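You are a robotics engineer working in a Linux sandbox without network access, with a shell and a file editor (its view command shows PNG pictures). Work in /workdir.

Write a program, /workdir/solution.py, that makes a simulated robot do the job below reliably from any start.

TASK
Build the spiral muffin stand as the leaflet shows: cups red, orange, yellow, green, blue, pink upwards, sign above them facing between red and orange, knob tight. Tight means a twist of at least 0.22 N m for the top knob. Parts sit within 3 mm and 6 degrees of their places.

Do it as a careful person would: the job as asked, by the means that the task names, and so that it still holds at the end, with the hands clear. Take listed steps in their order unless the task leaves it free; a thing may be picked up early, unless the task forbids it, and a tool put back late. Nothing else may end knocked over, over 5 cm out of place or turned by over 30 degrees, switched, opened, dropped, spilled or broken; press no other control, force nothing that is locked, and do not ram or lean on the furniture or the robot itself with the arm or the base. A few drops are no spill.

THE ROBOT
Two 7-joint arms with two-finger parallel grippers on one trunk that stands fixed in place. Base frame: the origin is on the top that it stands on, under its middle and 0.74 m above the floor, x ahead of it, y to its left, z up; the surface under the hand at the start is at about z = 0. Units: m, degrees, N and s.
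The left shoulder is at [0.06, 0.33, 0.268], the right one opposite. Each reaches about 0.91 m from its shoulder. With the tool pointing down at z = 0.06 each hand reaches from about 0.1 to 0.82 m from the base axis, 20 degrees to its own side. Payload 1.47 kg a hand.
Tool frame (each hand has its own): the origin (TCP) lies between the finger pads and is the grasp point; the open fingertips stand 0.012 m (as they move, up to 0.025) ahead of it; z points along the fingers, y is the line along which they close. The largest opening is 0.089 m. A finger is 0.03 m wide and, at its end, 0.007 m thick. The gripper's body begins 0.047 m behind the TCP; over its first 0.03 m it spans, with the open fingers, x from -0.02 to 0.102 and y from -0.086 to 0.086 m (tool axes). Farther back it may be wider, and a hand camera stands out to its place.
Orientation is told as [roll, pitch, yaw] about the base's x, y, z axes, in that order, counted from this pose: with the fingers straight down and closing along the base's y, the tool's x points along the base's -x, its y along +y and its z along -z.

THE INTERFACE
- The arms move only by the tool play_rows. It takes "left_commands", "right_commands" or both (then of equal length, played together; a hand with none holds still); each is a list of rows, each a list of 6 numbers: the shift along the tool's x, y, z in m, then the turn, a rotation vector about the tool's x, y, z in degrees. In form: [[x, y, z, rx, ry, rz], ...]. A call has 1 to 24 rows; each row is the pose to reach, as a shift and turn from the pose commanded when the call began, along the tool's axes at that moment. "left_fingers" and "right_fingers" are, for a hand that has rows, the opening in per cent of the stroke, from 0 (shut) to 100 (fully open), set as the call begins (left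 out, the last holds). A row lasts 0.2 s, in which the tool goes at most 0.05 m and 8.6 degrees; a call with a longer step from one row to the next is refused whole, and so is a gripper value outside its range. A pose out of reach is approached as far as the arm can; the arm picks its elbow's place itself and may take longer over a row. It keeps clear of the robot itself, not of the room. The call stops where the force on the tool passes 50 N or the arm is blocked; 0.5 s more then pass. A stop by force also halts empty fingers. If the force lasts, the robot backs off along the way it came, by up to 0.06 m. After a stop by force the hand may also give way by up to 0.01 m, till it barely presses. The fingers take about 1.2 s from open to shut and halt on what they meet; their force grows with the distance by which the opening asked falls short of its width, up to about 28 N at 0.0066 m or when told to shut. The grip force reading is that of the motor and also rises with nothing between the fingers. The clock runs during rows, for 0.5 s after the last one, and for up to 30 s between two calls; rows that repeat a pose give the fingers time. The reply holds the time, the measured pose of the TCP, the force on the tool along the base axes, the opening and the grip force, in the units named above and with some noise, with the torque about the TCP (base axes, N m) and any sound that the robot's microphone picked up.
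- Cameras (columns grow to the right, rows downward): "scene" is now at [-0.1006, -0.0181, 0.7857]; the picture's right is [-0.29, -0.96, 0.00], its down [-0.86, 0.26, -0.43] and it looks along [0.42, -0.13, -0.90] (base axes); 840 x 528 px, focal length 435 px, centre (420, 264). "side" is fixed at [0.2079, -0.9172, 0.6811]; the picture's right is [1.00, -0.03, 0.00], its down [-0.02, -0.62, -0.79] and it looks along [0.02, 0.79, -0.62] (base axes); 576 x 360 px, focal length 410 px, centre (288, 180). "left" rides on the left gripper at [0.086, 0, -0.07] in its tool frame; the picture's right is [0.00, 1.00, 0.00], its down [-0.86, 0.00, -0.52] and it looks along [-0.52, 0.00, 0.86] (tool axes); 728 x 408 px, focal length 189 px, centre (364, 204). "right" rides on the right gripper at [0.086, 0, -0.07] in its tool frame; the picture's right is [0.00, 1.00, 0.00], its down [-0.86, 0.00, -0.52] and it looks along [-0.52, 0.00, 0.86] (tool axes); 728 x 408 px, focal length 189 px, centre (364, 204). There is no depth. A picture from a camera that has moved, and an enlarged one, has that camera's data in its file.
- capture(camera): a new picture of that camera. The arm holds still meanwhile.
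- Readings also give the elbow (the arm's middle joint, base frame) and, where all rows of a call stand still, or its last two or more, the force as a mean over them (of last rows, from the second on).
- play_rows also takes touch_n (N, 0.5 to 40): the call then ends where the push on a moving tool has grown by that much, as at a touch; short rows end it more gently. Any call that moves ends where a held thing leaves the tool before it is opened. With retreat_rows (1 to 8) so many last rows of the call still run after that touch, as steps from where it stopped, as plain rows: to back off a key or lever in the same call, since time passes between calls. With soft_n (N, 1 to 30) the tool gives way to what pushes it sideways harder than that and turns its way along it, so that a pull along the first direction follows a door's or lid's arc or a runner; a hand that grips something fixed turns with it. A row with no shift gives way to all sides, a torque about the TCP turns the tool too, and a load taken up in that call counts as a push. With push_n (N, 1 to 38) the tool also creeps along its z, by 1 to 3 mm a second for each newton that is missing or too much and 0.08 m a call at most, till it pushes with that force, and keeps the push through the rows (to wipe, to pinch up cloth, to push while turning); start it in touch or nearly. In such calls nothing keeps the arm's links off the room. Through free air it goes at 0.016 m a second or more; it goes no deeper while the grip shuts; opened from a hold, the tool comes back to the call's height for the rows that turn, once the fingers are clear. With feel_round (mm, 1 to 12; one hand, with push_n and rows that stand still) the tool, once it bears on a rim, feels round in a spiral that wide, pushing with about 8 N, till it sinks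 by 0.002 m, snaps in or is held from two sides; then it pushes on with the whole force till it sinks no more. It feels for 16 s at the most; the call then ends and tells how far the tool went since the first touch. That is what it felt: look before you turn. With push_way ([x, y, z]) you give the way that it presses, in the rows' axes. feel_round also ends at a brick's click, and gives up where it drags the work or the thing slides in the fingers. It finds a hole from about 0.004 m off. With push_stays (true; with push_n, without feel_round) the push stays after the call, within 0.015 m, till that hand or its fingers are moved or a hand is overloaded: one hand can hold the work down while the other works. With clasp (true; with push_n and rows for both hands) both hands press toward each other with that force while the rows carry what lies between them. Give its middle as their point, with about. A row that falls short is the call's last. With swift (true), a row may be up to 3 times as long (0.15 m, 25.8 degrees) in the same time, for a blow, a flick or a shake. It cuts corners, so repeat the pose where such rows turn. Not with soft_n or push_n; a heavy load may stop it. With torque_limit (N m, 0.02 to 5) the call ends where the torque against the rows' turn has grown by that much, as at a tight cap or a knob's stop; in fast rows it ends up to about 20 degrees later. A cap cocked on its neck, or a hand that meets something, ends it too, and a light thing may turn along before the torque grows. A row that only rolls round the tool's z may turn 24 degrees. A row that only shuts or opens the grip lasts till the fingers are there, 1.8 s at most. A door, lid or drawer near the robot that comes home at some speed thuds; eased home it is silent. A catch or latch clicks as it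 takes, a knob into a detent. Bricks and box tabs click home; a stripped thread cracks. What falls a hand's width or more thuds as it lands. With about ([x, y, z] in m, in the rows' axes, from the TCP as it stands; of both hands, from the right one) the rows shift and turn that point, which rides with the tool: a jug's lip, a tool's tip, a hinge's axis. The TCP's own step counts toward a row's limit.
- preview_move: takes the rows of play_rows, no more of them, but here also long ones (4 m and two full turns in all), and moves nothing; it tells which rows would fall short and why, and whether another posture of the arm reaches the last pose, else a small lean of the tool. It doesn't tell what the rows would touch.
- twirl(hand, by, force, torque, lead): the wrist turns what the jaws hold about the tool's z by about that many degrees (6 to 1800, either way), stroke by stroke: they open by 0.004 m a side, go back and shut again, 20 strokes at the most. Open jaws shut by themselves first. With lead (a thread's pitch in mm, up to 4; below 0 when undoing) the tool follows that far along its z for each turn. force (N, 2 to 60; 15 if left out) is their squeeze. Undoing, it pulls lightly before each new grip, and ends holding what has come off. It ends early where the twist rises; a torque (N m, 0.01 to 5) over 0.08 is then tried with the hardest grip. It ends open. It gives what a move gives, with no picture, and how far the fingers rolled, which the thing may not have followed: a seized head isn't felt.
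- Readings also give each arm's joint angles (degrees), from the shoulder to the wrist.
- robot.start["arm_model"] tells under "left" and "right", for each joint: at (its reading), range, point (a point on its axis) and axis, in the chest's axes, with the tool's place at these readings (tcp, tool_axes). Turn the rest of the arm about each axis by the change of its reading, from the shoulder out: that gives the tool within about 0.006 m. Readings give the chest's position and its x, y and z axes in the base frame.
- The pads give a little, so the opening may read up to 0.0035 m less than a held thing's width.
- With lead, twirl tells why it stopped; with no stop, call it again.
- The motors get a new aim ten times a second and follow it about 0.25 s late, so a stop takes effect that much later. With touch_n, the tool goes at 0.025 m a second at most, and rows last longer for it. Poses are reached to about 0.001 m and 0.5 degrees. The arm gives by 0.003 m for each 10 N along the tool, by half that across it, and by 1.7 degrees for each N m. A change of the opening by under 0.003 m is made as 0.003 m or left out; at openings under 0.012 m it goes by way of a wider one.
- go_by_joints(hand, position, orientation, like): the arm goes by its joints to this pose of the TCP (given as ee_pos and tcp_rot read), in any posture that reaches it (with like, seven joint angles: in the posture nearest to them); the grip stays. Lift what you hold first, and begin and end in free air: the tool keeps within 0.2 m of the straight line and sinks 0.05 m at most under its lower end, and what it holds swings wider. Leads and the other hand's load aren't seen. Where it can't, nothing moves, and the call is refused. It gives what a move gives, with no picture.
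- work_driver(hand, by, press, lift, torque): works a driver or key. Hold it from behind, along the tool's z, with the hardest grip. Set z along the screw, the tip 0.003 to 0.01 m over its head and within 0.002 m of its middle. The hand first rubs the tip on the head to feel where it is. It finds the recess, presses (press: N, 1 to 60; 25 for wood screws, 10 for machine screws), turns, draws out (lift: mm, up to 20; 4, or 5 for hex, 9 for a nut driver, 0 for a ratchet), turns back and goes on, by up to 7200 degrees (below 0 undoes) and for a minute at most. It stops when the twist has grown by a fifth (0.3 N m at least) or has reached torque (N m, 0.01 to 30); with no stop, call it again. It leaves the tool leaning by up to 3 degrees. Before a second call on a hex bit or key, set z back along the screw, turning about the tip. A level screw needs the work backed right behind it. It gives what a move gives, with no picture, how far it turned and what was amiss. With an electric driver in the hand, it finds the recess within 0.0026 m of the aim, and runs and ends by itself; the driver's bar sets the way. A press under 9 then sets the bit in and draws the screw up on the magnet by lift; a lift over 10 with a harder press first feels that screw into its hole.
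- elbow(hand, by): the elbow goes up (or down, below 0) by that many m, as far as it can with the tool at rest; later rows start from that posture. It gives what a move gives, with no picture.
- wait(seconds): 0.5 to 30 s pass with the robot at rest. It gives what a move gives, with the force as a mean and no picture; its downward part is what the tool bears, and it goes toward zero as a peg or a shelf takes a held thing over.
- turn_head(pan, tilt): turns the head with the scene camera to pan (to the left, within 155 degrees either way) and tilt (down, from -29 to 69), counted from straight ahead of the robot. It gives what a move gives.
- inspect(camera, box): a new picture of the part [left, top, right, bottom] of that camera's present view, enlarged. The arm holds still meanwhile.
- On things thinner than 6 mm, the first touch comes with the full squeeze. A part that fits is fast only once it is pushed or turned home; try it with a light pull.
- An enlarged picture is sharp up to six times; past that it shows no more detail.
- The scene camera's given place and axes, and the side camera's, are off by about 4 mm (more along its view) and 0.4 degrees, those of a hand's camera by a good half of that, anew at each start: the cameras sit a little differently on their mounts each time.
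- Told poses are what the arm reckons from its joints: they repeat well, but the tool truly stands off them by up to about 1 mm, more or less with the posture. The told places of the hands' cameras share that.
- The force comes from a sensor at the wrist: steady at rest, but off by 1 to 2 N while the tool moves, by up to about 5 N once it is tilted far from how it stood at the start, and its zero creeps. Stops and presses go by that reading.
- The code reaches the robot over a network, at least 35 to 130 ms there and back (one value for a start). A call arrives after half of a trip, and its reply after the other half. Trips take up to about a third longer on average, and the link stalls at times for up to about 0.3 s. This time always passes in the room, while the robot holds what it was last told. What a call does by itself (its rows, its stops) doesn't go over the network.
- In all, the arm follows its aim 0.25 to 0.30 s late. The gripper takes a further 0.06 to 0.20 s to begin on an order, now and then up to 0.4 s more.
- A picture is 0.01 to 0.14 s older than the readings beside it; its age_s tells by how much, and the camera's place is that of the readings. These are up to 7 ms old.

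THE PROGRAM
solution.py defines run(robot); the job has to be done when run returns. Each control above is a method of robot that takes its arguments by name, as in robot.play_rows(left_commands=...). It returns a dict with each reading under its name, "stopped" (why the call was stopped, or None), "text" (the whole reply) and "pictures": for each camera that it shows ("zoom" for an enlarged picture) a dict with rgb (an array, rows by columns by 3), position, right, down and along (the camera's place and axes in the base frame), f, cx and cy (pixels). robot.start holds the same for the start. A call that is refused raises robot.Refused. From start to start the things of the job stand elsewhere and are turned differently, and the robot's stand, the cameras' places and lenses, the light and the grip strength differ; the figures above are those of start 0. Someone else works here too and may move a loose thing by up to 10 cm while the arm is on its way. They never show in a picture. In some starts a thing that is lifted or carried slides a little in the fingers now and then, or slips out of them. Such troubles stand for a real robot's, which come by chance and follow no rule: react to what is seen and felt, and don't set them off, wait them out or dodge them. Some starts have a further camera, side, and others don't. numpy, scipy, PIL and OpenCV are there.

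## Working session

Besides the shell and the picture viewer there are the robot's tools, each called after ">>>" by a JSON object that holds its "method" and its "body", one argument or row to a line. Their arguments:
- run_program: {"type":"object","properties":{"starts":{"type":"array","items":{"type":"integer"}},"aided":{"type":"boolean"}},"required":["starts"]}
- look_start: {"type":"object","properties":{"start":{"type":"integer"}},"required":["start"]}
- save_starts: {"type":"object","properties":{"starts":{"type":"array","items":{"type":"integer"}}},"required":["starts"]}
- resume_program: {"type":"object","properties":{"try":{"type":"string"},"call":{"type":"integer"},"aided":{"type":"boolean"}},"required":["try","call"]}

Start 0 reads:
time: 0.0
left_ee_pos: [0.3814, 0.0883, 0.3538]
left_tcp_rot: [0.0, 0.0, 0.0]
left_wrist_force: [0.0, 0.0, 0.0]
left_wrist_torque: [0.0, 0.0, 0.0]
left_width: 0.0887
left_grasp_force: 0.0
left_joint angles: [47.9, -14.9, -9.3, 111.5, -2.4, 83.2, -140.9]
left_elbow: [0.0488, 0.354, 0.565]
right_ee_pos: [0.3466, -0.1817, 0.3592]
right_tcp_rot: [0.0, 0.0, 0.0]
right_wrist_force: [0.0, 0.0, 0.0]
right_wrist_torque: [0.0, 0.0, 0.0]
right_width: 0.0887
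right_grasp_force: 0.1
right_joint angles: [62.2, -33.7, -24.3, 122.6, -13.2, 88.7, -138.2]
right_elbow: [0.022, -0.4492, 0.538]
chest position: [-0.0001, 0.0001, 0.2679]
chest axes: [[1.0, 0.0, 0.0], [0.0, 1.0, 0.0], [0.0, 0.0, 1.0]]
head pan, tilt: [-17.0, 64.3]
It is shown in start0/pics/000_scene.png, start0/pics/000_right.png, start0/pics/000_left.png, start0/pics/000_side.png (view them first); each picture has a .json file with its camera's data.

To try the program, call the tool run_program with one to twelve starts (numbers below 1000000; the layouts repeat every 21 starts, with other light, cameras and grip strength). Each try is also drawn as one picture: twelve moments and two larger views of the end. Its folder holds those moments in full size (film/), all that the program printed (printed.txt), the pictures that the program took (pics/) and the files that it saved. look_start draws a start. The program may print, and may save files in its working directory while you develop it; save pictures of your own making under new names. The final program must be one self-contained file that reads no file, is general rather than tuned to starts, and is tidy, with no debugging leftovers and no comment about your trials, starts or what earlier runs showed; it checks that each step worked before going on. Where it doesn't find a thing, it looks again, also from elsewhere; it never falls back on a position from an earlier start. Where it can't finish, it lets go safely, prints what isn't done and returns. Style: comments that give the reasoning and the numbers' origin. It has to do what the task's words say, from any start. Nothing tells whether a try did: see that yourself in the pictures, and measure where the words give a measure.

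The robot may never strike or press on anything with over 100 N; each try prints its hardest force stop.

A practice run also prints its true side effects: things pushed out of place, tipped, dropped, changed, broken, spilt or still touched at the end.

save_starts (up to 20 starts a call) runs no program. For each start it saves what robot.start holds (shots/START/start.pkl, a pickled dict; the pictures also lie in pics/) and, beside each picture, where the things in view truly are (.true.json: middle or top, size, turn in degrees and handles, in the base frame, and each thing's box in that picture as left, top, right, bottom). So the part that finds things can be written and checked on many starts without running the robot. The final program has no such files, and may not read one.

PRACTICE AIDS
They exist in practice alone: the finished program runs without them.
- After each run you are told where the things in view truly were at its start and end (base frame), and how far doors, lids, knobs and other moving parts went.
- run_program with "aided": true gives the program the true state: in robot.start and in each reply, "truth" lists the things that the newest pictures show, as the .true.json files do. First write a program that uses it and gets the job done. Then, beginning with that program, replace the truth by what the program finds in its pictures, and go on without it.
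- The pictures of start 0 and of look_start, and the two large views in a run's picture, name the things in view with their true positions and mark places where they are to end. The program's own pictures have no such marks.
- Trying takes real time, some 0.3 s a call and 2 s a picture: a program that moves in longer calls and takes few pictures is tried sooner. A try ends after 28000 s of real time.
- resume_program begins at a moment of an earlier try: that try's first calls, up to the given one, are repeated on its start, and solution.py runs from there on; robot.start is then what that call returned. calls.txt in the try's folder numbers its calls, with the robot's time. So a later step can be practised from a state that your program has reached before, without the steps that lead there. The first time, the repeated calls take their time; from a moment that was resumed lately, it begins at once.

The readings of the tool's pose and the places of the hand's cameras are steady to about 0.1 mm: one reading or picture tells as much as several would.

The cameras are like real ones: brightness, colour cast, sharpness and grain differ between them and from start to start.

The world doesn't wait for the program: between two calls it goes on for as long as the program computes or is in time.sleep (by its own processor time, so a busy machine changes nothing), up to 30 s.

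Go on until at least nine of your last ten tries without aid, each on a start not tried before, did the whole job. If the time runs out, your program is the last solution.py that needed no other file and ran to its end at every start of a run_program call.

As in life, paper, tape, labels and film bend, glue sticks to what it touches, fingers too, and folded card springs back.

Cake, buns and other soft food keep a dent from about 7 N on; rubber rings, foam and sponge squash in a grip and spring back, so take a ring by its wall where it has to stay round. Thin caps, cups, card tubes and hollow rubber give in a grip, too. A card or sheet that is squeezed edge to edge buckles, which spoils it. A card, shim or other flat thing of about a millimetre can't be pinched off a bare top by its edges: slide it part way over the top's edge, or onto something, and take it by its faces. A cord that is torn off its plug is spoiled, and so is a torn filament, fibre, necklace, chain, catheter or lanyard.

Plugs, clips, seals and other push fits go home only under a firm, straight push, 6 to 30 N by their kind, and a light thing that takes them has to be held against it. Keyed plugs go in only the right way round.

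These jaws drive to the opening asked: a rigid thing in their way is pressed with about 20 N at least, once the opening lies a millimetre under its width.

```bash
cd /workdir; ls -laR . | head -50; cat start0/pics/*.json; nproc; python3 -c "import cv2, scipy, numpy; print(cv2.__version__, scipy.__version__, numpy.__version__)"
```

```text
.:
total 16
drwxr-xr-x  4 agent agent 4096 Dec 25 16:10 .
drwxr-xr-x 22 root  root  4096 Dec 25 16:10 ..
drwxr-xr-x  2 agent agent 4096 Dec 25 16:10 pics
drwxr-xr-x  3 agent agent 4096 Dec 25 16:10 start0

./pics:
total 8
drwxr-xr-x 2 agent agent 4096 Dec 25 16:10 .
drwxr-xr-x 4 agent agent 4096 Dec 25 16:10 ..

./start0:
total 12
drwxr-xr-x 3 agent agent 4096 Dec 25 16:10 .
drwxr-xr-x 4 agent agent 4096 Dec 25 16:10 ..
drwxr-xr-x 2 agent agent 4096 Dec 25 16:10 pics

./start0/pics:
total 1712
drwxr-xr-x 2 agent agent   4096 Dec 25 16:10 .
drwxr-xr-x 3 agent agent   4096 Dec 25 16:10 ..
-rw-r--r-- 1 agent agent    194 Jan  1  1970 000_left.json
-rw-r--r-- 1 agent agent 403395 Jan  1  1970 000_left.png
-rw-r--r-- 1 agent agent    195 Jan  1  1970 000_right.json
-rw-r--r-- 1 agent agent 444887 Jan  1  1970 000_right.png
-rw-r--r-- 1 agent agent    199 Jan  1  1970 000_scene.json
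-rw-r--r-- 1 agent agent 585671 Jan  1  1970 000_scene.png
-rw-r--r-- 1 agent agent    197 Jan  1  1970 000_side.json
-rw-r--r-- 1 agent agent 288377 Jan  1  1970 000_side.png
{"position": [0.2958, 0.0888, 0.424], "right": [0.0004, 1.0, 0.0011], "down": [0.8563, -0.0008, 0.5165], "along": [0.5165, 0.0007, -0.8563], "f": 189.2, "cx": 364.0, "cy": 204.0, "age_s": 0.102}{"position": [0.26, -0.1829, 0.4297], "right": [-0.0003, 1.0, 0.0011], "down": [0.8564, -0.0003, 0.5163], "along": [0.5163, 0.0012, -0.8564], "f": 189.2, "cx": 364.0, "cy": 204.0, "age_s": 0.093}{"position": [-0.1006, -0.0181, 0.7857], "right": [-0.292, -0.9564, 0.0], "down": [-0.8616, 0.263, -0.4342], "along": [0.4153, -0.1268, -0.9008], "f": 435.2, "cx": 420.0, "cy": 264.0, "age_s": 0.076}{"position": [0.2079, -0.9172, 0.6811], "right": [0.9996, -0.0266, 0.0], "down": [-0.0164, -0.6163, -0.7873], "along": [0.021, 0.787, -0.6166], "f": 409.9, "cx": 288.0, "cy": 180.0, "age_s": 0.101}2
4.12.0 1.16.1 2.3.5
```

View /workdir/start0/pics/000_scene.png

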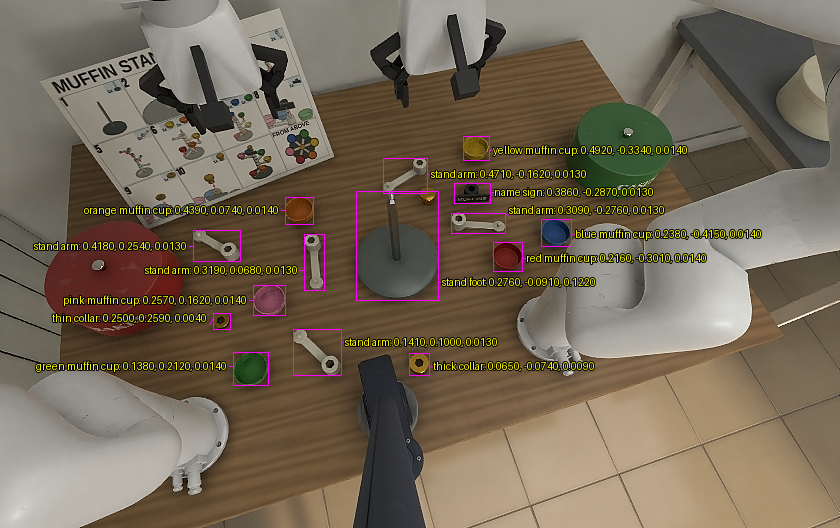

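View /workdir/start0/pics/000_right.png

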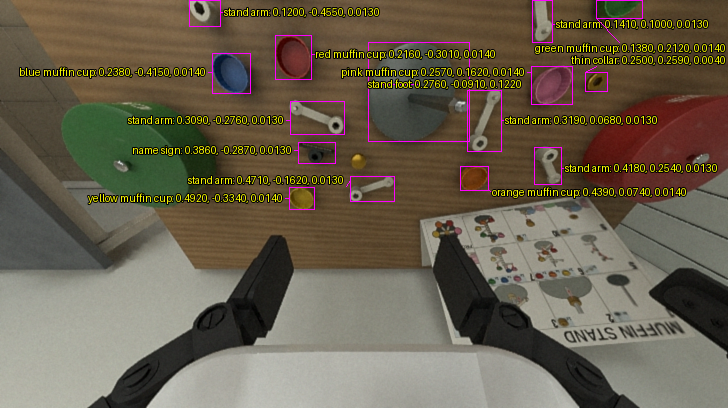

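View /workdir/start0/pics/000_left.png

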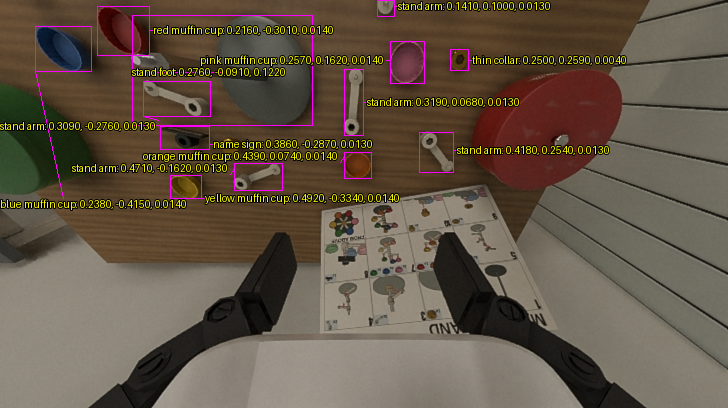

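View /workdir/start0/pics/000_side.png

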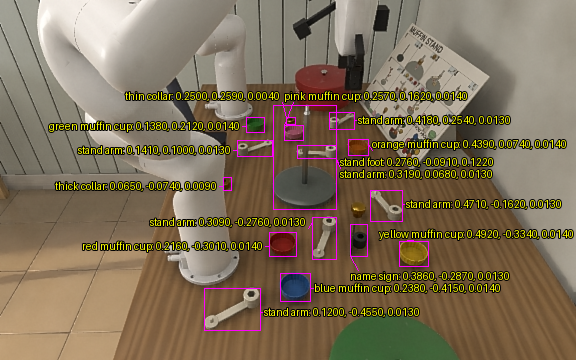

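>>> {"method": "save_starts", "body": {
  "starts": [0,1,2,3,4,5,6,7,8,9,10,11,12,13,14,15,16,17,18,19]
}}

```text
shots/0: start.pkl, pics/000_scene.true.json, pics/000_right.true.json, pics/000_left.true.json, pics/000_side.true.json
shots/1: start.pkl, pics/000_scene.true.json, pics/000_right.true.json, pics/000_left.true.json, pics/000_side.true.json
shots/2: start.pkl, pics/000_scene.true.json, pics/000_right.true.json, pics/000_left.true.json, pics/000_side.true.json
shots/3: start.pkl, pics/000_scene.true.json, pics/000_right.true.json, pics/000_left.true.json, pics/000_side.true.json
shots/4: start.pkl, pics/000_scene.true.json, pics/000_right.true.json, pics/000_left.true.json, pics/000_side.true.json
shots/5: start.pkl, pics/000_scene.true.json, pics/000_right.true.json, pics/000_left.true.json, pics/000_side.true.json
shots/6: start.pkl, pics/000_scene.true.json, pics/000_right.true.json, pics/000_left.true.json, pics/000_side.true.json
shots/7: start.pkl, pics/000_scene.true.json, pics/000_right.true.json, pics/000_left.true.json, pics/000_side.true.json
shots/8: start.pkl, pics/000_scene.true.json, pics/000_right.true.json, pics/000_left.true.json, pics/000_side.true.json
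shots/9: start.pkl, pics/000_scene.true.json, pics/000_right.true.json, pics/000_left.true.json, pics/000_side.true.json
shots/10: start.pkl, pics/000_scene.true.json, pics/000_right.true.json, pics/000_left.true.json, pics/000_side.true.json
shots/11: start.pkl, pics/000_scene.true.json, pics/000_right.true.json, pics/000_left.true.json, pics/000_side.true.json
shots/12: start.pkl, pics/000_scene.true.json, pics/000_right.true.json, pics/000_left.true.json, pics/000_side.true.json
shots/13: start.pkl, pics/000_scene.true.json, pics/000_right.true.json, pics/000_left.true.json, pics/000_side.true.json
shots/14: start.pkl, pics/000_scene.true.json, pics/000_right.true.json, pics/000_left.true.json, pics/000_side.true.json
shots/15: start.pkl, pics/000_scene.true.json, pics/000_right.true.json, pics/000_left.true.json, pics/000_side.true.json
shots/16: start.pkl, pics/000_scene.true.json, pics/000_right.true.json, pics/000_left.true.json, pics/000_side.true.json
shots/17: start.pkl, pics/000_scene.true.json, pics/000_right.true.json, pics/000_left.true.json, pics/000_side.true.json
shots/18: start.pkl, pics/000_scene.true.json, pics/000_right.true.json, pics/000_left.true.json, pics/000_side.true.json
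shots/19: start.pkl, pics/000_scene.true.json, pics/000_right.true.json, pics/000_left.true.json, pics/000_side.true.json
```

```bash
cd /workdir; ls -R shots | head -40; cat shots/0/pics/*scene*.true.json; python3 -c "
import pickle
d=pickle.load(open('shots/0/start.pkl','rb'))
for k,v in d.items():
    if k=='pictures':
        for c,p in v.items(): print(c,{a:(b if a!='rgb' else b.shape) for a,b in p.items()})
    else: print(k,repr(v))
"
```

```text
shots:
0
1
10
11
12
13
14
15
16
17
18
19
2
3
4
5
6
7
8
9

shots/0:
pics
start.pkl

shots/0/pics:
000_left.json
000_left.png
000_left.true.json
000_right.json
000_right.png
000_right.true.json
000_scene.json
000_scene.png
000_scene.true.json
000_side.json
000_side.png
000_side.true.json

{"time_s": 0.0, "things": [{"name": "stand foot", "centre": [0.276, -0.091, 0.122], "size": [0.164, 0.164, 0.243], "yaw": -3.0, "tilt": 0, "foot_top_z": [0.0, 0.243], "box": [356, 191, 438, 300]}, {"name": "thick collar", "centre": [0.065, -0.074, 0.009], "size": [0.036, 0.036, 0.018], "yaw": -3.0, "tilt": 0, "foot_top_z": [0.0, 0.018], "box": [409, 353, 429, 375]}, {"name": "stand arm", "centre": [0.418, 0.254, 0.013], "size": [0.113, 0.03, 0.026], "yaw": 44.0, "tilt": 0, "foot_top_z": [0.0, 0.026], "box": [193, 230, 240, 261]}, {"name": "red muffin cup", "centre": [0.216, -0.301, 0.014], "size": [0.058, 0.058, 0.028], "yaw": -96.0, "tilt": 0, "foot_top_z": [0.0, 0.028], "box": [493, 242, 522, 271]}, {"name": "stand arm", "centre": [0.141, 0.1, 0.013], "size": [0.113, 0.03, 0.026], "yaw": 32.0, "tilt": 0, "foot_top_z": [0.0, 0.026], "box": [293, 329, 341, 375]}, {"name": "orange muffin cup", "centre": [0.439, 0.074, 0.014], "size": [0.058, 0.058, 0.028], "yaw": -65.0, "tilt": 0, "foot_top_z": [0.0, 0.028], "box": [285, 197, 313, 224]},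 {"name": "stand arm", "centre": [0.319, 0.068, 0.013], "size": [0.113, 0.03, 0.026], "yaw": 173.0, "tilt": 0, "foot_top_z": [0.0, 0.026], "box": [304, 234, 324, 290]}, {"name": "yellow muffin cup", "centre": [0.492, -0.334, 0.014], "size": [0.058, 0.058, 0.028], "yaw": -85.0, "tilt": 0, "foot_top_z": [0.0, 0.028], "box": [463, 136, 489, 160]}, {"name": "stand arm", "centre": [0.12, -0.455, 0.013], "size": [0.113, 0.03, 0.026], "yaw": -148.0, "tilt": 0, "foot_top_z": [0.0, 0.026]}, {"name": "green muffin cup", "centre": [0.138, 0.212, 0.014], "size": [0.058, 0.058, 0.028], "yaw": -113.0, "tilt": 0, "foot_top_z": [0.0, 0.028], "box": [233, 352, 268, 385]}, {"name": "stand arm", "centre": [0.471, -0.162, 0.013], "size": [0.113, 0.03, 0.026], "yaw": 110.0, "tilt": 0, "foot_top_z": [0.0, 0.026], "box": [383, 158, 427, 193]}, {"name": "blue muffin cup", "centre": [0.238, -0.415, 0.014], "size": [0.058, 0.058, 0.028], "yaw": -82.0, "tilt": 0, "foot_top_z": [0.0, 0.028], "box": [541, 219, 571, 246]}, {"name": "stand arm", "centre": [0.309, -0.276, 0.013], "size": [0.113, 0.03, 0.026], "yaw": -111.0, "tilt": 0, "foot_top_z": [0.0, 0.026], "box": [451, 213, 505, 233]}, {"name": "pink muffin cup", "centre": [0.257, 0.162, 0.014], "size": [0.058, 0.058, 0.028], "yaw": -94.0, "tilt": 0, "foot_top_z": [0.0, 0.028], "box": [253, 285, 285, 315]}, {"name": "name sign", "centre": [0.386, -0.287, 0.013], "size": [0.076, 0.033, 0.026], "yaw": -104.0, "tilt": 0, "foot_top_z": [0.0, 0.026], "box": [454, 183, 490, 203]}, {"name": "thin collar", "centre": [0.25, 0.259, 0.004], "size": [0.03, 0.03, 0.008], "yaw": 16.0, "tilt": 0, "foot_top_z": [0.0, 0.008], "box": [213, 313, 230, 329]}]}stopped None
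text 'time: 0.0\nleft_ee_pos: [0.3814, 0.0883, 0.3538]\nleft_tcp_rot: [0.0, 0.0, 0.0]\nleft_wrist_force: [0.0, 0.0, 0.0]\nleft_wrist_torque: [0.0, 0.0, 0.0]\nleft_width: 0.0887\nleft_grasp_force: 0.0\nleft_joint angles: [47.9, -14.9, -9.3, 111.5, -2.4, 83.2, -140.9]\nleft_elbow: [0.0488, 0.354, 0.565]\nright_ee_pos: [0.3466, -0.1817, 0.3592]\nright_tcp_rot: [0.0, 0.0, 0.0]\nright_wrist_force: [0.0, 0.0, 0.0]\nright_wrist_torque: [0.0, 0.0, 0.0]\nright_width: 0.0887\nright_grasp_force: 0.1\nright_joint angles: [62.2, -33.7, -24.3, 122.6, -13.2, 88.7, -138.2]\nright_elbow: [0.022, -0.4492, 0.538]\nchest position: [-0.0001, 0.0001, 0.2679]\nchest axes: [[1.0, 0.0, 0.0], [0.0, 1.0, 0.0], [0.0, 0.0, 1.0]]\nhead pan, tilt: [-17.0, 64.3]'
time 0.0
left_ee_pos [0.3814, 0.0883, 0.3538]
left_tcp_rot [0.0, 0.0, 0.0]
left_wrist_force [0.0, 0.0, 0.0]
left_wrist_torque [0.0, 0.0, 0.0]
left_width 0.0887
left_grasp_force 0.0
left_joint angles [47.9, -14.9, -9.3, 111.5, -2.4, 83.2, -140.9]
left_elbow [0.0488, 0.354, 0.565]
right_ee_pos [0.3466, -0.1817, 0.3592]
right_tcp_rot [0.0, 0.0, 0.0]
right_wrist_force [0.0, 0.0, 0.0]
right_wrist_torque [0.0, 0.0, 0.0]
right_width 0.0887
right_grasp_force 0.1
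right_joint angles [62.2, -33.7, -24.3, 122.6, -13.2, 88.7, -138.2]
right_elbow [0.022, -0.4492, 0.538]
chest position [-0.0001, 0.0001, 0.2679]
chest axes [[1.0, 0.0, 0.0], [0.0, 1.0, 0.0], [0.0, 0.0, 1.0]]
head pan, tilt [-17.0, 64.3]
scene {'position': array([-0.1006, -0.0181,  0.7857]), 'right': array([-0.292 , -0.9564,  0.    ]), 'down': array([-0.8616,  0.263 , -0.4342]), 'along': array([ 0.4153, -0.1268, -0.9008]), 'f': 435.2, 'cx': 420.0, 'cy': 264.0, 'age_s': 0.076, 'rgb': (528, 840, 3)}
right {'position': array([ 0.26  , -0.1829,  0.4297]), 'right': array([-3.0e-04,  1.0e+00,  1.1e-03]), 'down': array([ 8.564e-01, -3.000e-04,  5.163e-01]), 'along': array([ 0.5163,  0.0012, -0.8564]), 'f': 189.2, 'cx': 364.0, 'cy': 204.0, 'age_s': 0.093, 'rgb': (408, 728, 3)}
left {'position': array([0.2958, 0.0888, 0.424 ]), 'right': array([4.0e-04, 1.0e+00, 1.1e-03]), 'down': array([ 8.563e-01, -8.000e-04,  5.165e-01]), 'along': array([ 5.165e-01,  7.000e-04, -8.563e-01]), 'f': 189.2, 'cx': 364.0, 'cy': 204.0, 'age_s': 0.102, 'rgb': (408, 728, 3)}
side {'position': array([ 0.2079, -0.9172,  0.6811]), 'right': array([ 0.9996, -0.0266,  0.    ]), 'down': array([-0.0164, -0.6163, -0.7873]), 'along': array([ 0.021 ,  0.787 , -0.6166]), 'f': 409.9, 'cx': 288.0, 'cy': 180.0, 'age_s': 0.101, 'rgb': (360, 576, 3)}
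arm_model {'left': {'at': [47.85, -14.88, -9.3, 111.53, -2.4, 83.16, -140.9], 'range': [[-175.0, 175.0], [-116.0, 118.0], [-175.0, 175.0], [-3.0, 181.0], [-175.0, 175.0], [-95.0, 178.0], [-175.0, 175.0]], 'point': [[0.06, 0.33, 0.0], [0.06, 0.33, 0.0], [0.0095, 0.3858, 0.2832], [0.0494, 0.3543, 0.2965], [0.3223, 0.1364, 0.3327], [0.3223, 0.1364, 0.3327], [0.3813, 0.0884, 0.2357]], 'axis': [[0.0, 0.0, -1.0], [0.7414, 0.671, 0.0], [0.1723, -0.1904, -0.9665], [0.6269, 0.778, -0.0415], [-0.77, 0.6268, 0.119], [0.6313, 0.7755, 0.0001], [-0.0003, 0.0, 1.0]], 'slides': [False, False, False, False, False, False, False], 'tcp': [0.3813, 0.0884, 0.0859], 'tool_axes': [[-1.0, 0.0008, -0.0003], [0.0008, 1.0, 0.0], [0.0003, 0.0, -1.0]]}, 'right': {'at': [62.15, -33.68, -24.34, 122.6, -13.24, 88.69, -138.2], 'range': [[-175.0, 175.0], [-116.0, 118.0], [-175.0, 175.0], [-3.0, 181.0], [-175.0, 175.0], [-95.0, 178.0], [-175.0, 175.0]], 'point': [[0.06, -0.33, 0.0], [0.06, -0.33, 0.0], [-0.0159, -0.4737, 0.2439], [0.0218, -0.4486, 0.2704], [0.2901, -0.2323, 0.338], [0.2901, -0.2323, 0.338], [0.3467, -0.1816, 0.2411]], 'axis': [[0.0, 0.0, 1.0], [-0.8842, 0.4671, 0.0], [-0.259, -0.4903, 0.8322], [-0.6454, 0.7289, 0.2286], [0.7449, 0.6668, -0.0227], [-0.6669, 0.7451, -0.0004], [0.0003, -0.0002, -1.0]], 'slides': [False, False, False, False, False, False, False], 'tcp': [0.3468, -0.1816, 0.0913], 'tool_axes': [[-1.0, -0.0005, -0.0003], [-0.0005, 1.0, -0.0002], [0.0003, -0.0002, -1.0]]}}
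```

```bash
cd /workdir; cat > solution.py <<'E'
import numpy as np
from PIL import Image
def run(robot):
    print([k for k in dir(robot) if not k.startswith('_')])
    print(robot.start.get('truth'))
    # swing hands aside
    rows=[[0.0,0.04*(i+1),-0.005*(i+1),0,0,0] for i in range(8)]
    rows2=[[0.0,-0.02*(i+1),-0.005*(i+1),0,0,0] for i in range(8)]
    r=robot.play_rows(left_commands=rows,right_commands=rows2)
    print(r.keys()); print(r['text'])
    r=robot.turn_head(pan=20,tilt=45)
    print(r['text'])
    r=robot.capture(camera='scene')
    print(r['text'])
    for box in ([300,120,580,380],[300,120,440,250],[420,120,560,250],[300,230,440,360],[420,230,560,360]):
        r=robot.inspect(camera='scene',box=box)
        print(r['text'], r['pictures'].keys(), r['pictures']['zoom']['rgb'].shape)
E
python3 - <<'E'
from PIL import Image
ims=[Image.open(f'shots/{i}/pics/000_scene.png').convert('RGB') for i in range(20)]
for k in range(2):
    W=Image.new('RGB',(840*2,528*3))
    for j in range(6):
        W.paste(ims[k*6+j],((j%2)*840,(j//2)*528))
    W.save(f'/tmp/m{k}.png')
E
```

```text
(no output)
```

>>> {"method": "run_program", "body": {
  "starts": [0],
  "aided": true
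}}

```text
start 0: the program ran to its end; ended at 5 s after 8 calls; force stops 0; side effects: none; picture: runs/002_start0/film.png
truly, at the start (base frame, m): stand foot middle [0.276, -0.091, 0.122], turned -3.0 degrees; thick collar middle [0.065, -0.074, 0.009], turned -3.0 degrees; stand arm middle [0.418, 0.254, 0.013], turned 44.0 degrees; red muffin cup middle [0.216, -0.301, 0.014], turned -96.0 degrees; stand arm middle [0.141, 0.1, 0.013], turned 32.0 degrees; orange muffin cup middle [0.439, 0.074, 0.014], turned -65.0 degrees; stand arm middle [0.319, 0.068, 0.013], turned 173.0 degrees; yellow muffin cup middle [0.492, -0.334, 0.014], turned -85.0 degrees; stand arm middle [0.12, -0.455, 0.013], turned -148.0 degrees; green muffin cup middle [0.138, 0.212, 0.014], turned -113.0 degrees; stand arm middle [0.471, -0.162, 0.013], turned 110.0 degrees; blue muffin cup middle [0.238, -0.415, 0.014], turned -82.0 degrees; stand arm middle [0.309, -0.276, 0.013], turned -111.0 degrees; pink muffin cup middle [0.257, 0.162, 0.014], turned -94.0 degrees; name sign middle [0.386, -0.287, 0.013], turned -104.0 degrees; thin collar middle [0.25, 0.259, 0.004], turned 16.0 degrees
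truly, at the end (base frame, m): stand foot middle [0.276, -0.091, 0.122], turned -3.0 degrees; thick collar middle [0.065, -0.074, 0.009], turned -3.0 degrees; stand arm middle [0.418, 0.254, 0.013], turned 44.0 degrees; red muffin cup middle [0.216, -0.301, 0.014], turned -96.0 degrees; stand arm middle [0.141, 0.1, 0.013], turned 32.0 degrees; orange muffin cup middle [0.439, 0.074, 0.014], turned -65.0 degrees; stand arm middle [0.319, 0.068, 0.013], turned 173.0 degrees; yellow muffin cup middle [0.492, -0.334, 0.014], turned -85.0 degrees; stand arm middle [0.12, -0.455, 0.013], turned -148.0 degrees; green muffin cup middle [0.138, 0.212, 0.014], turned -113.0 degrees; stand arm middle [0.471, -0.162, 0.013], turned 110.0 degrees; blue muffin cup middle [0.238, -0.415, 0.014], turned -82.0 degrees; stand arm middle [0.309, -0.276, 0.013], turned -111.0 degrees; pink muffin cup middle [0.257, 0.162, 0.014], turned -94.0 degrees; name sign middle [0.386, -0.287, 0.013], turned -104.0 degrees; thin collar middle [0.25, 0.259, 0.004], turned 16.0 degrees
}]
dict_keys(['stopped', 'text', 'time', 'left_ee_pos', 'left_tcp_rot', 'left_wrist_force', 'left_wrist_torque', 'left_width', 'left_grasp_force', 'left_joint angles', 'left_elbow', 'right_ee_pos', 'right_tcp_rot', 'right_wrist_force', 'right_wrist_torque', 'right_width', 'right_grasp_force', 'right_joint angles', 'right_elbow', "left joints allow a turn about the tool's z of", "right joints allow a turn about the tool's z of", 'chest position', 'chest axes', 'head pan, tilt', 'truth', 'pictures'])
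time: 2.4
left_ee_pos: [0.3812, 0.4084, 0.3941]
left_tcp_rot: [-0.1, 0.0, -0.1]
left_wrist_force: [0.4, 0.0, -0.1]
left_wrist_torque: [0.0, 0.05, 0.0]
left_width: 0.0887
left_grasp_force: 0.1
left_joint angles: [44.1, -37.9, -36.8, 113.9, -21.7, 97.4, -169.5]
left_elbow: [-0.0239, 0.4551, 0.5251]
right_ee_pos: [0.3466, -0.3417, 0.3992]
right_tcp_rot: [0.1, 0.0, 0.0]
right_wrist_force: [0.2, -0.1, 0.0]
right_wrist_torque: [0.01, 0.03, 0.01]
right_width: 0.0887
right_grasp_force: 0.0
right_joint angles: [54.7, -45.8, -31.6, 118.2, -22.6, 102.0, -153.5]
right_elbow: [-0.021, -0.4919, 0.5041]
left joints allow a turn about the tool's z of: [60.0, -360.0]
right joints allow a turn about the tool's z of: [360.0, -80.0]
chest position: [-0.0001, 0.0001, 0.2679]
chest axes: [[1.0, 0.0, 0.0], [0.0, 1.0, 0.0], [0.0, 0.0, 1.0]]
head pan, tilt: [-17.0, 64.3]
time: 3.9
left_ee_pos: [0.3813, 0.4084, 0.394]
left_tcp_rot: [0.0, 0.0, -0.1]
left_wrist_force: [0.4, -0.3, -0.1]
left_wrist_torque: [0.05, 0.05, 0.0]
left_width: 0.0887
left_grasp_force: 0.0
left_joint angles: [44.0, -37.8, -36.8, 113.9, -21.7, 97.4, -169.5]
left_elbow: [-0.0241, 0.454, 0.5251]
right_ee_pos: [0.3467, -0.3415, 0.3991]
right_tcp_rot: [0.0, 0.0, 0.0]
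right_wrist_force: [0.1, -0.1, -0.2]
right_wrist_torque: [0.01, 0.02, 0.01]
right_width: 0.0887
right_grasp_force: 0.1
right_joint angles: [54.7, -45.8, -31.6, 118.2, -22.6, 102.1, -153.5]
right_elbow: [-0.021, -0.4919, 0.5041]
chest position: [-0.0001, 0.0001, 0.2679]
chest axes: [[1.0, 0.0, 0.0], [0.0, 1.0, 0.0], [0.0, 0.0, 1.0]]
head pan, tilt: [20.0, 45.1]
taken
2.03 times; it has an f, cx and cy of its own dict_keys(['zoom']) (528, 840, 3)
4.06 times; it has an f, cx and cy of its own dict_keys(['zoom']) (528, 840, 3)
4.06 times; it has an f, cx and cy of its own dict_keys(['zoom']) (528, 840, 3)
4.06 times; it has an f, cx and cy of its own dict_keys(['zoom']) (528, 840, 3)
4.06 times; it has an f, cx and cy of its own dict_keys(['zoom']) (528, 840, 3)
```

View /tmp/m0.png

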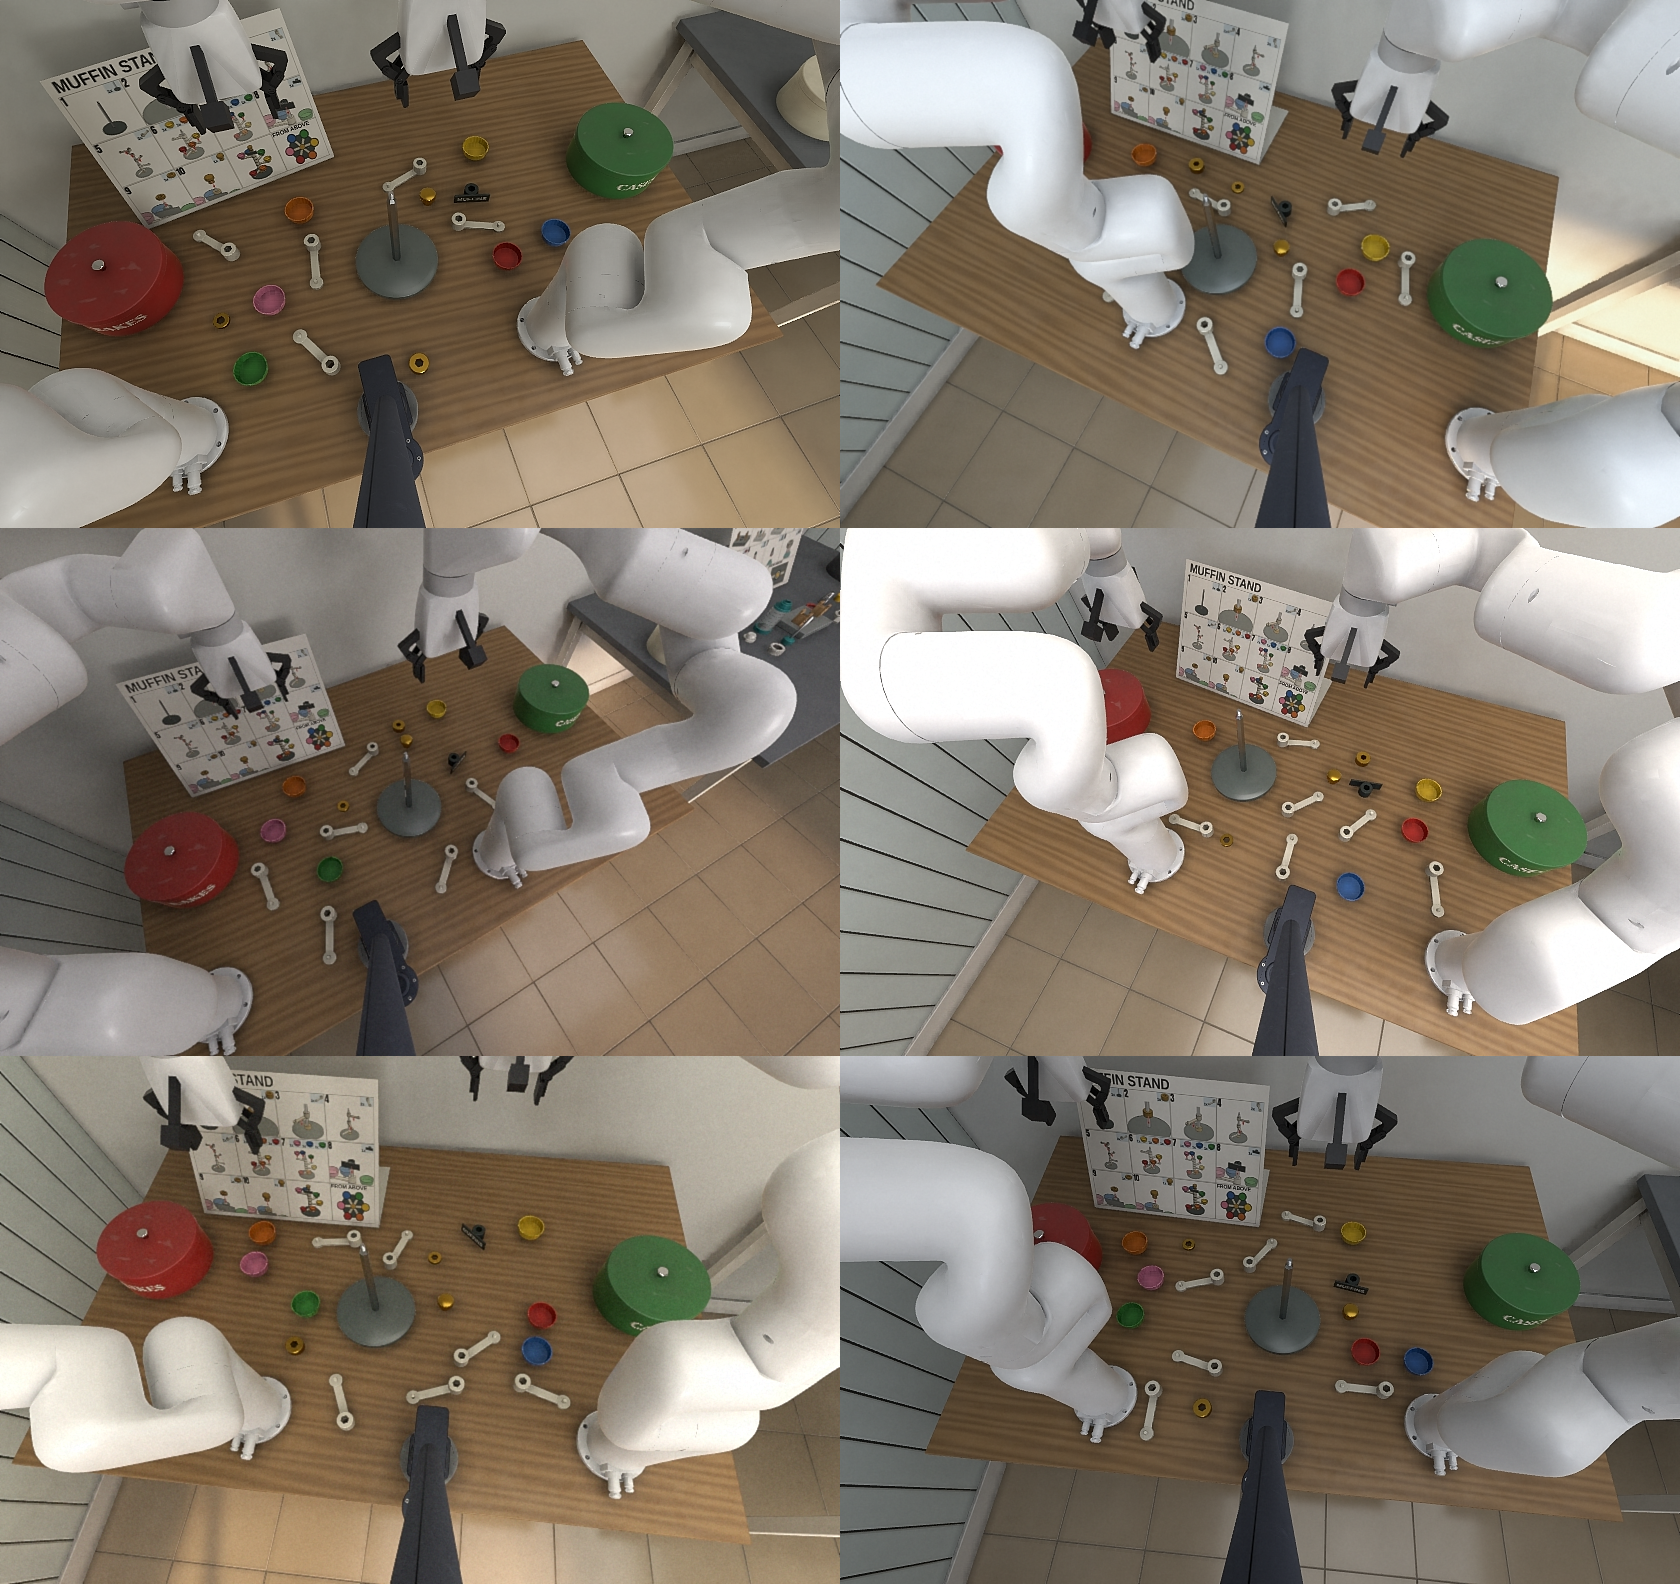

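```bash
cd /workdir; ls -R runs/002_start0; cat runs/002_start0/printed.txt | head -c 1500; cat runs/002_start0/calls.txt
```

```text
runs/002_start0:
calls.txt
film
film.png
pics
printed.txt
solution.py

runs/002_start0/film:
00_0s.png
01_0s.png
02_0s.png
03_4s.png
04_4s.png
05_4s.png
06_4s.png
07_4s.png
08_4s.png
09_5s.png
10_5s.png
11_5s.png

runs/002_start0/pics:
000_left.json
000_left.png
000_right.json
000_right.png
000_scene.json
000_scene.png
000_side.json
000_side.png
003_scene.json
003_scene.png
004_zoom.json
004_zoom.png
005_zoom.json
005_zoom.png
006_zoom.json
006_zoom.png
007_zoom.json
007_zoom.png
008_zoom.json
008_zoom.png
['Refused', 'start']
[{'name': 'stand foot', 'centre': [0.276, -0.091, 0.122], 'size': [0.164, 0.164, 0.243], 'yaw': -3.0, 'tilt': 0, 'foot_top_z': [0.0, 0.243]}, {'name': 'thick collar', 'centre': [0.065, -0.074, 0.009], 'size': [0.036, 0.036, 0.018], 'yaw': -3.0, 'tilt': 0, 'foot_top_z': [0.0, 0.018]}, {'name': 'stand arm', 'centre': [0.418, 0.254, 0.013], 'size': [0.113, 0.03, 0.026], 'yaw': 44.0, 'tilt': 0, 'foot_top_z': [0.0, 0.026]}, {'name': 'red muffin cup', 'centre': [0.216, -0.301, 0.014], 'size': [0.058, 0.058, 0.028], 'yaw': -96.0, 'tilt': 0, 'foot_top_z': [0.0, 0.028]}, {'name': 'stand arm', 'centre': [0.141, 0.1, 0.013], 'size': [0.113, 0.03, 0.026], 'yaw': 32.0, 'tilt': 0, 'foot_top_z': [0.0, 0.026]}, {'name': 'orange muffin cup', 'centre': [0.439, 0.074, 0.014], 'size': [0.058, 0.058, 0.028], 'yaw': -65.0, 'tilt': 0, 'foot_top_z': [0.0, 0.028]}, {'name': 'stand arm', 'centre': [0.319, 0.068, 0.013], 'size': [0.113, 0.03, 0.026], 'yaw': 173.0, 'tilt': 0, 'foot_top_z': [0.0, 0.026]}, {'name': 'yellow muffin cup', 'centre': [0.492, -0.334, 0.014], 'size': [0.058, 0.058, 0.028], 'yaw': -85.0, 'tilt': 0, 'foot_top_z': [0.0, 0.028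]}, {'name': 'stand arm', 'centre': [0.12, -0.455, 0.013], 'size': [0.113, 0.03, 0.026], 'yaw': -148.0, 'tilt': 0, 'foot_top_z': [0.0, 0.026]}, {'name': 'green muffin cup', 'centre': [0.138, 0.212, 0.014], 'size': [0.058, 0.058, 0.028], 'yaw': -113.0, 'tilt': 0, 'foot_top_z': [0.0, 0.028]}, {'name': 'stand arm', 'centre': [0.471, -0.162, 0.1 2.4 s play_rows
2 3.9 s turn_head
3 4.0 s capture
4 4.1 s inspect
5 4.2 s inspect
6 4.4 s inspect
7 4.5 s inspect
8 4.6 s inspect
```

View /workdir/runs/002_start0/pics/004_zoom.png

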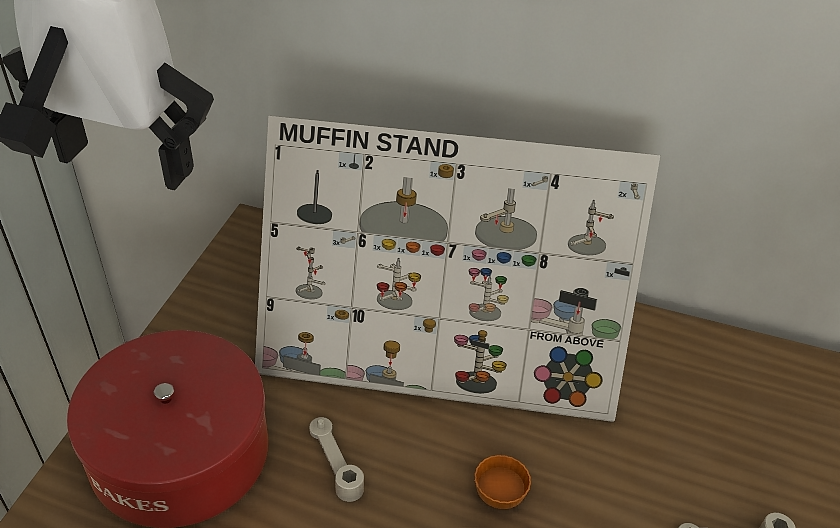

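View /workdir/runs/002_start0/pics/003_scene.png

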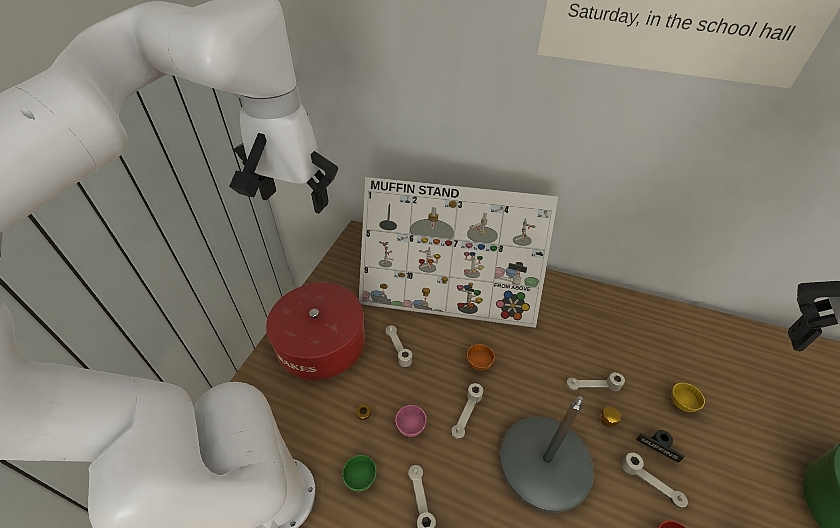

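```bash
cd /workdir; cat > solution.py <<'E'
import numpy as np
from PIL import Image
def run(robot):
    rows=[[0.0,0.04*(i+1),-0.005*(i+1),0,0,0] for i in range(8)]
    rows2=[[0.0,-0.02*(i+1),-0.005*(i+1),0,0,0] for i in range(8)]
    r=robot.play_rows(left_commands=rows,right_commands=rows2)
    r=robot.turn_head(pan=20,tilt=45)
    for box in ([360,185,465,251],[455,195,560,261],[358,245,463,311],[450,262,555,328],[400,225,505,291],[540,385,600,423],[590,400,690,465],[440,380,500,440],[350,395,430,445],[490,400,600,510]):
        r=robot.inspect(camera='scene',box=box)
        print(r['text'])
E
```

```text
(no output)
```

>>> {"method": "run_program", "body": {
  "starts": [0]
}}

```text
start 0: the program ran to its end; ended at 5 s after 12 calls; force stops 0; side effects: none; picture: runs/003_start0/film.png
truly, at the start (base frame, m): stand foot middle [0.276, -0.091, 0.122], turned -3.0 degrees; thick collar middle [0.065, -0.074, 0.009], turned -3.0 degrees; stand arm middle [0.418, 0.254, 0.013], turned 44.0 degrees; red muffin cup middle [0.216, -0.301, 0.014], turned -96.0 degrees; stand arm middle [0.141, 0.1, 0.013], turned 32.0 degrees; orange muffin cup middle [0.439, 0.074, 0.014], turned -65.0 degrees; stand arm middle [0.319, 0.068, 0.013], turned 173.0 degrees; yellow muffin cup middle [0.492, -0.334, 0.014], turned -85.0 degrees; stand arm middle [0.12, -0.455, 0.013], turned -148.0 degrees; green muffin cup middle [0.138, 0.212, 0.014], turned -113.0 degrees; stand arm middle [0.471, -0.162, 0.013], turned 110.0 degrees; blue muffin cup middle [0.238, -0.415, 0.014], turned -82.0 degrees; stand arm middle [0.309, -0.276, 0.013], turned -111.0 degrees; pink muffin cup middle [0.257, 0.162, 0.014], turned -94.0 degrees; name sign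 middle [0.386, -0.287, 0.013], turned -104.0 degrees; thin collar middle [0.25, 0.259, 0.004], turned 16.0 degrees
truly, at the end (base frame, m): stand foot middle [0.276, -0.091, 0.122], turned -3.0 degrees; thick collar middle [0.065, -0.074, 0.009], turned -3.0 degrees; stand arm middle [0.418, 0.254, 0.013], turned 44.0 degrees; red muffin cup middle [0.216, -0.301, 0.014], turned -96.0 degrees; stand arm middle [0.141, 0.1, 0.013], turned 32.0 degrees; orange muffin cup middle [0.439, 0.074, 0.014], turned -65.0 degrees; stand arm middle [0.319, 0.068, 0.013], turned 173.0 degrees; yellow muffin cup middle [0.492, -0.334, 0.014], turned -85.0 degrees; stand arm middle [0.12, -0.455, 0.013], turned -148.0 degrees; green muffin cup middle [0.138, 0.212, 0.014], turned -113.0 degrees; stand arm middle [0.471, -0.162, 0.013], turned 110.0 degrees; blue muffin cup middle [0.238, -0.415, 0.014], turned -82.0 degrees; stand arm middle [0.309, -0.276, 0.013], turned -111.0 degrees; pink muffin cup middle [0.257, 0.162, 0.014], turned -94.0 degrees; name sign middle [0.386, -0.287, 0.013], turned -104.0 degrees; thin collar middle [0.25, 0.259, 0.004], turned 16.0 degrees
8.00 times; it has an f, cx and cy of its own
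8.00 times; it has an f, cx and cy of its own
8.00 times; it has an f, cx and cy of its own
8.00 times; it has an f, cx and cy of its own
8.00 times; it has an f, cx and cy of its own
13.89 times; it has an f, cx and cy of its own
8.12 times; it has an f, cx and cy of its own
8.80 times; it has an f, cx and cy of its own
10.50 times; it has an f, cx and cy of its own
4.80 times; it has an f, cx and cy of its own
```

```bash
cd /workdir; cat > mont.py <<'E'
import sys
from PIL import Image, ImageDraw
def mont(files,out,cols=2,scale=1.0,label=True):
    ims=[Image.open(f).convert('RGB') for f in files]
    ims=[i.resize((int(i.width*scale),int(i.height*scale)),Image.LANCZOS) if scale!=1 else i for i in ims]
    w=max(i.width for i in ims);h=max(i.height for i in ims)
    W=Image.new('RGB',(w*cols,h*((len(ims)+cols-1)//cols)))
    d=ImageDraw.Draw(W)
    for j,i in enumerate(ims):
        W.paste(i,((j%cols)*w,(j//cols)*h))
        if label: d.text(((j%cols)*w+3,(j//cols)*h+3),'/'.join(files[j].split('/')[-3:]),fill=(255,255,0))
    W.save(out)
if __name__=='__main__':
    mont(sys.argv[4:],sys.argv[1],int(sys.argv[2]),float(sys.argv[3]))
E
python3 mont.py /tmp/a.png 2 1 runs/003_start0/pics/00[3-6]_zoom.png; python3 mont.py /tmp/b.png 2 1 runs/003_start0/pics/00[7-9]_zoom.png runs/003_start0/pics/01[0-2]_zoom.png
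```

```text
(no output)
```

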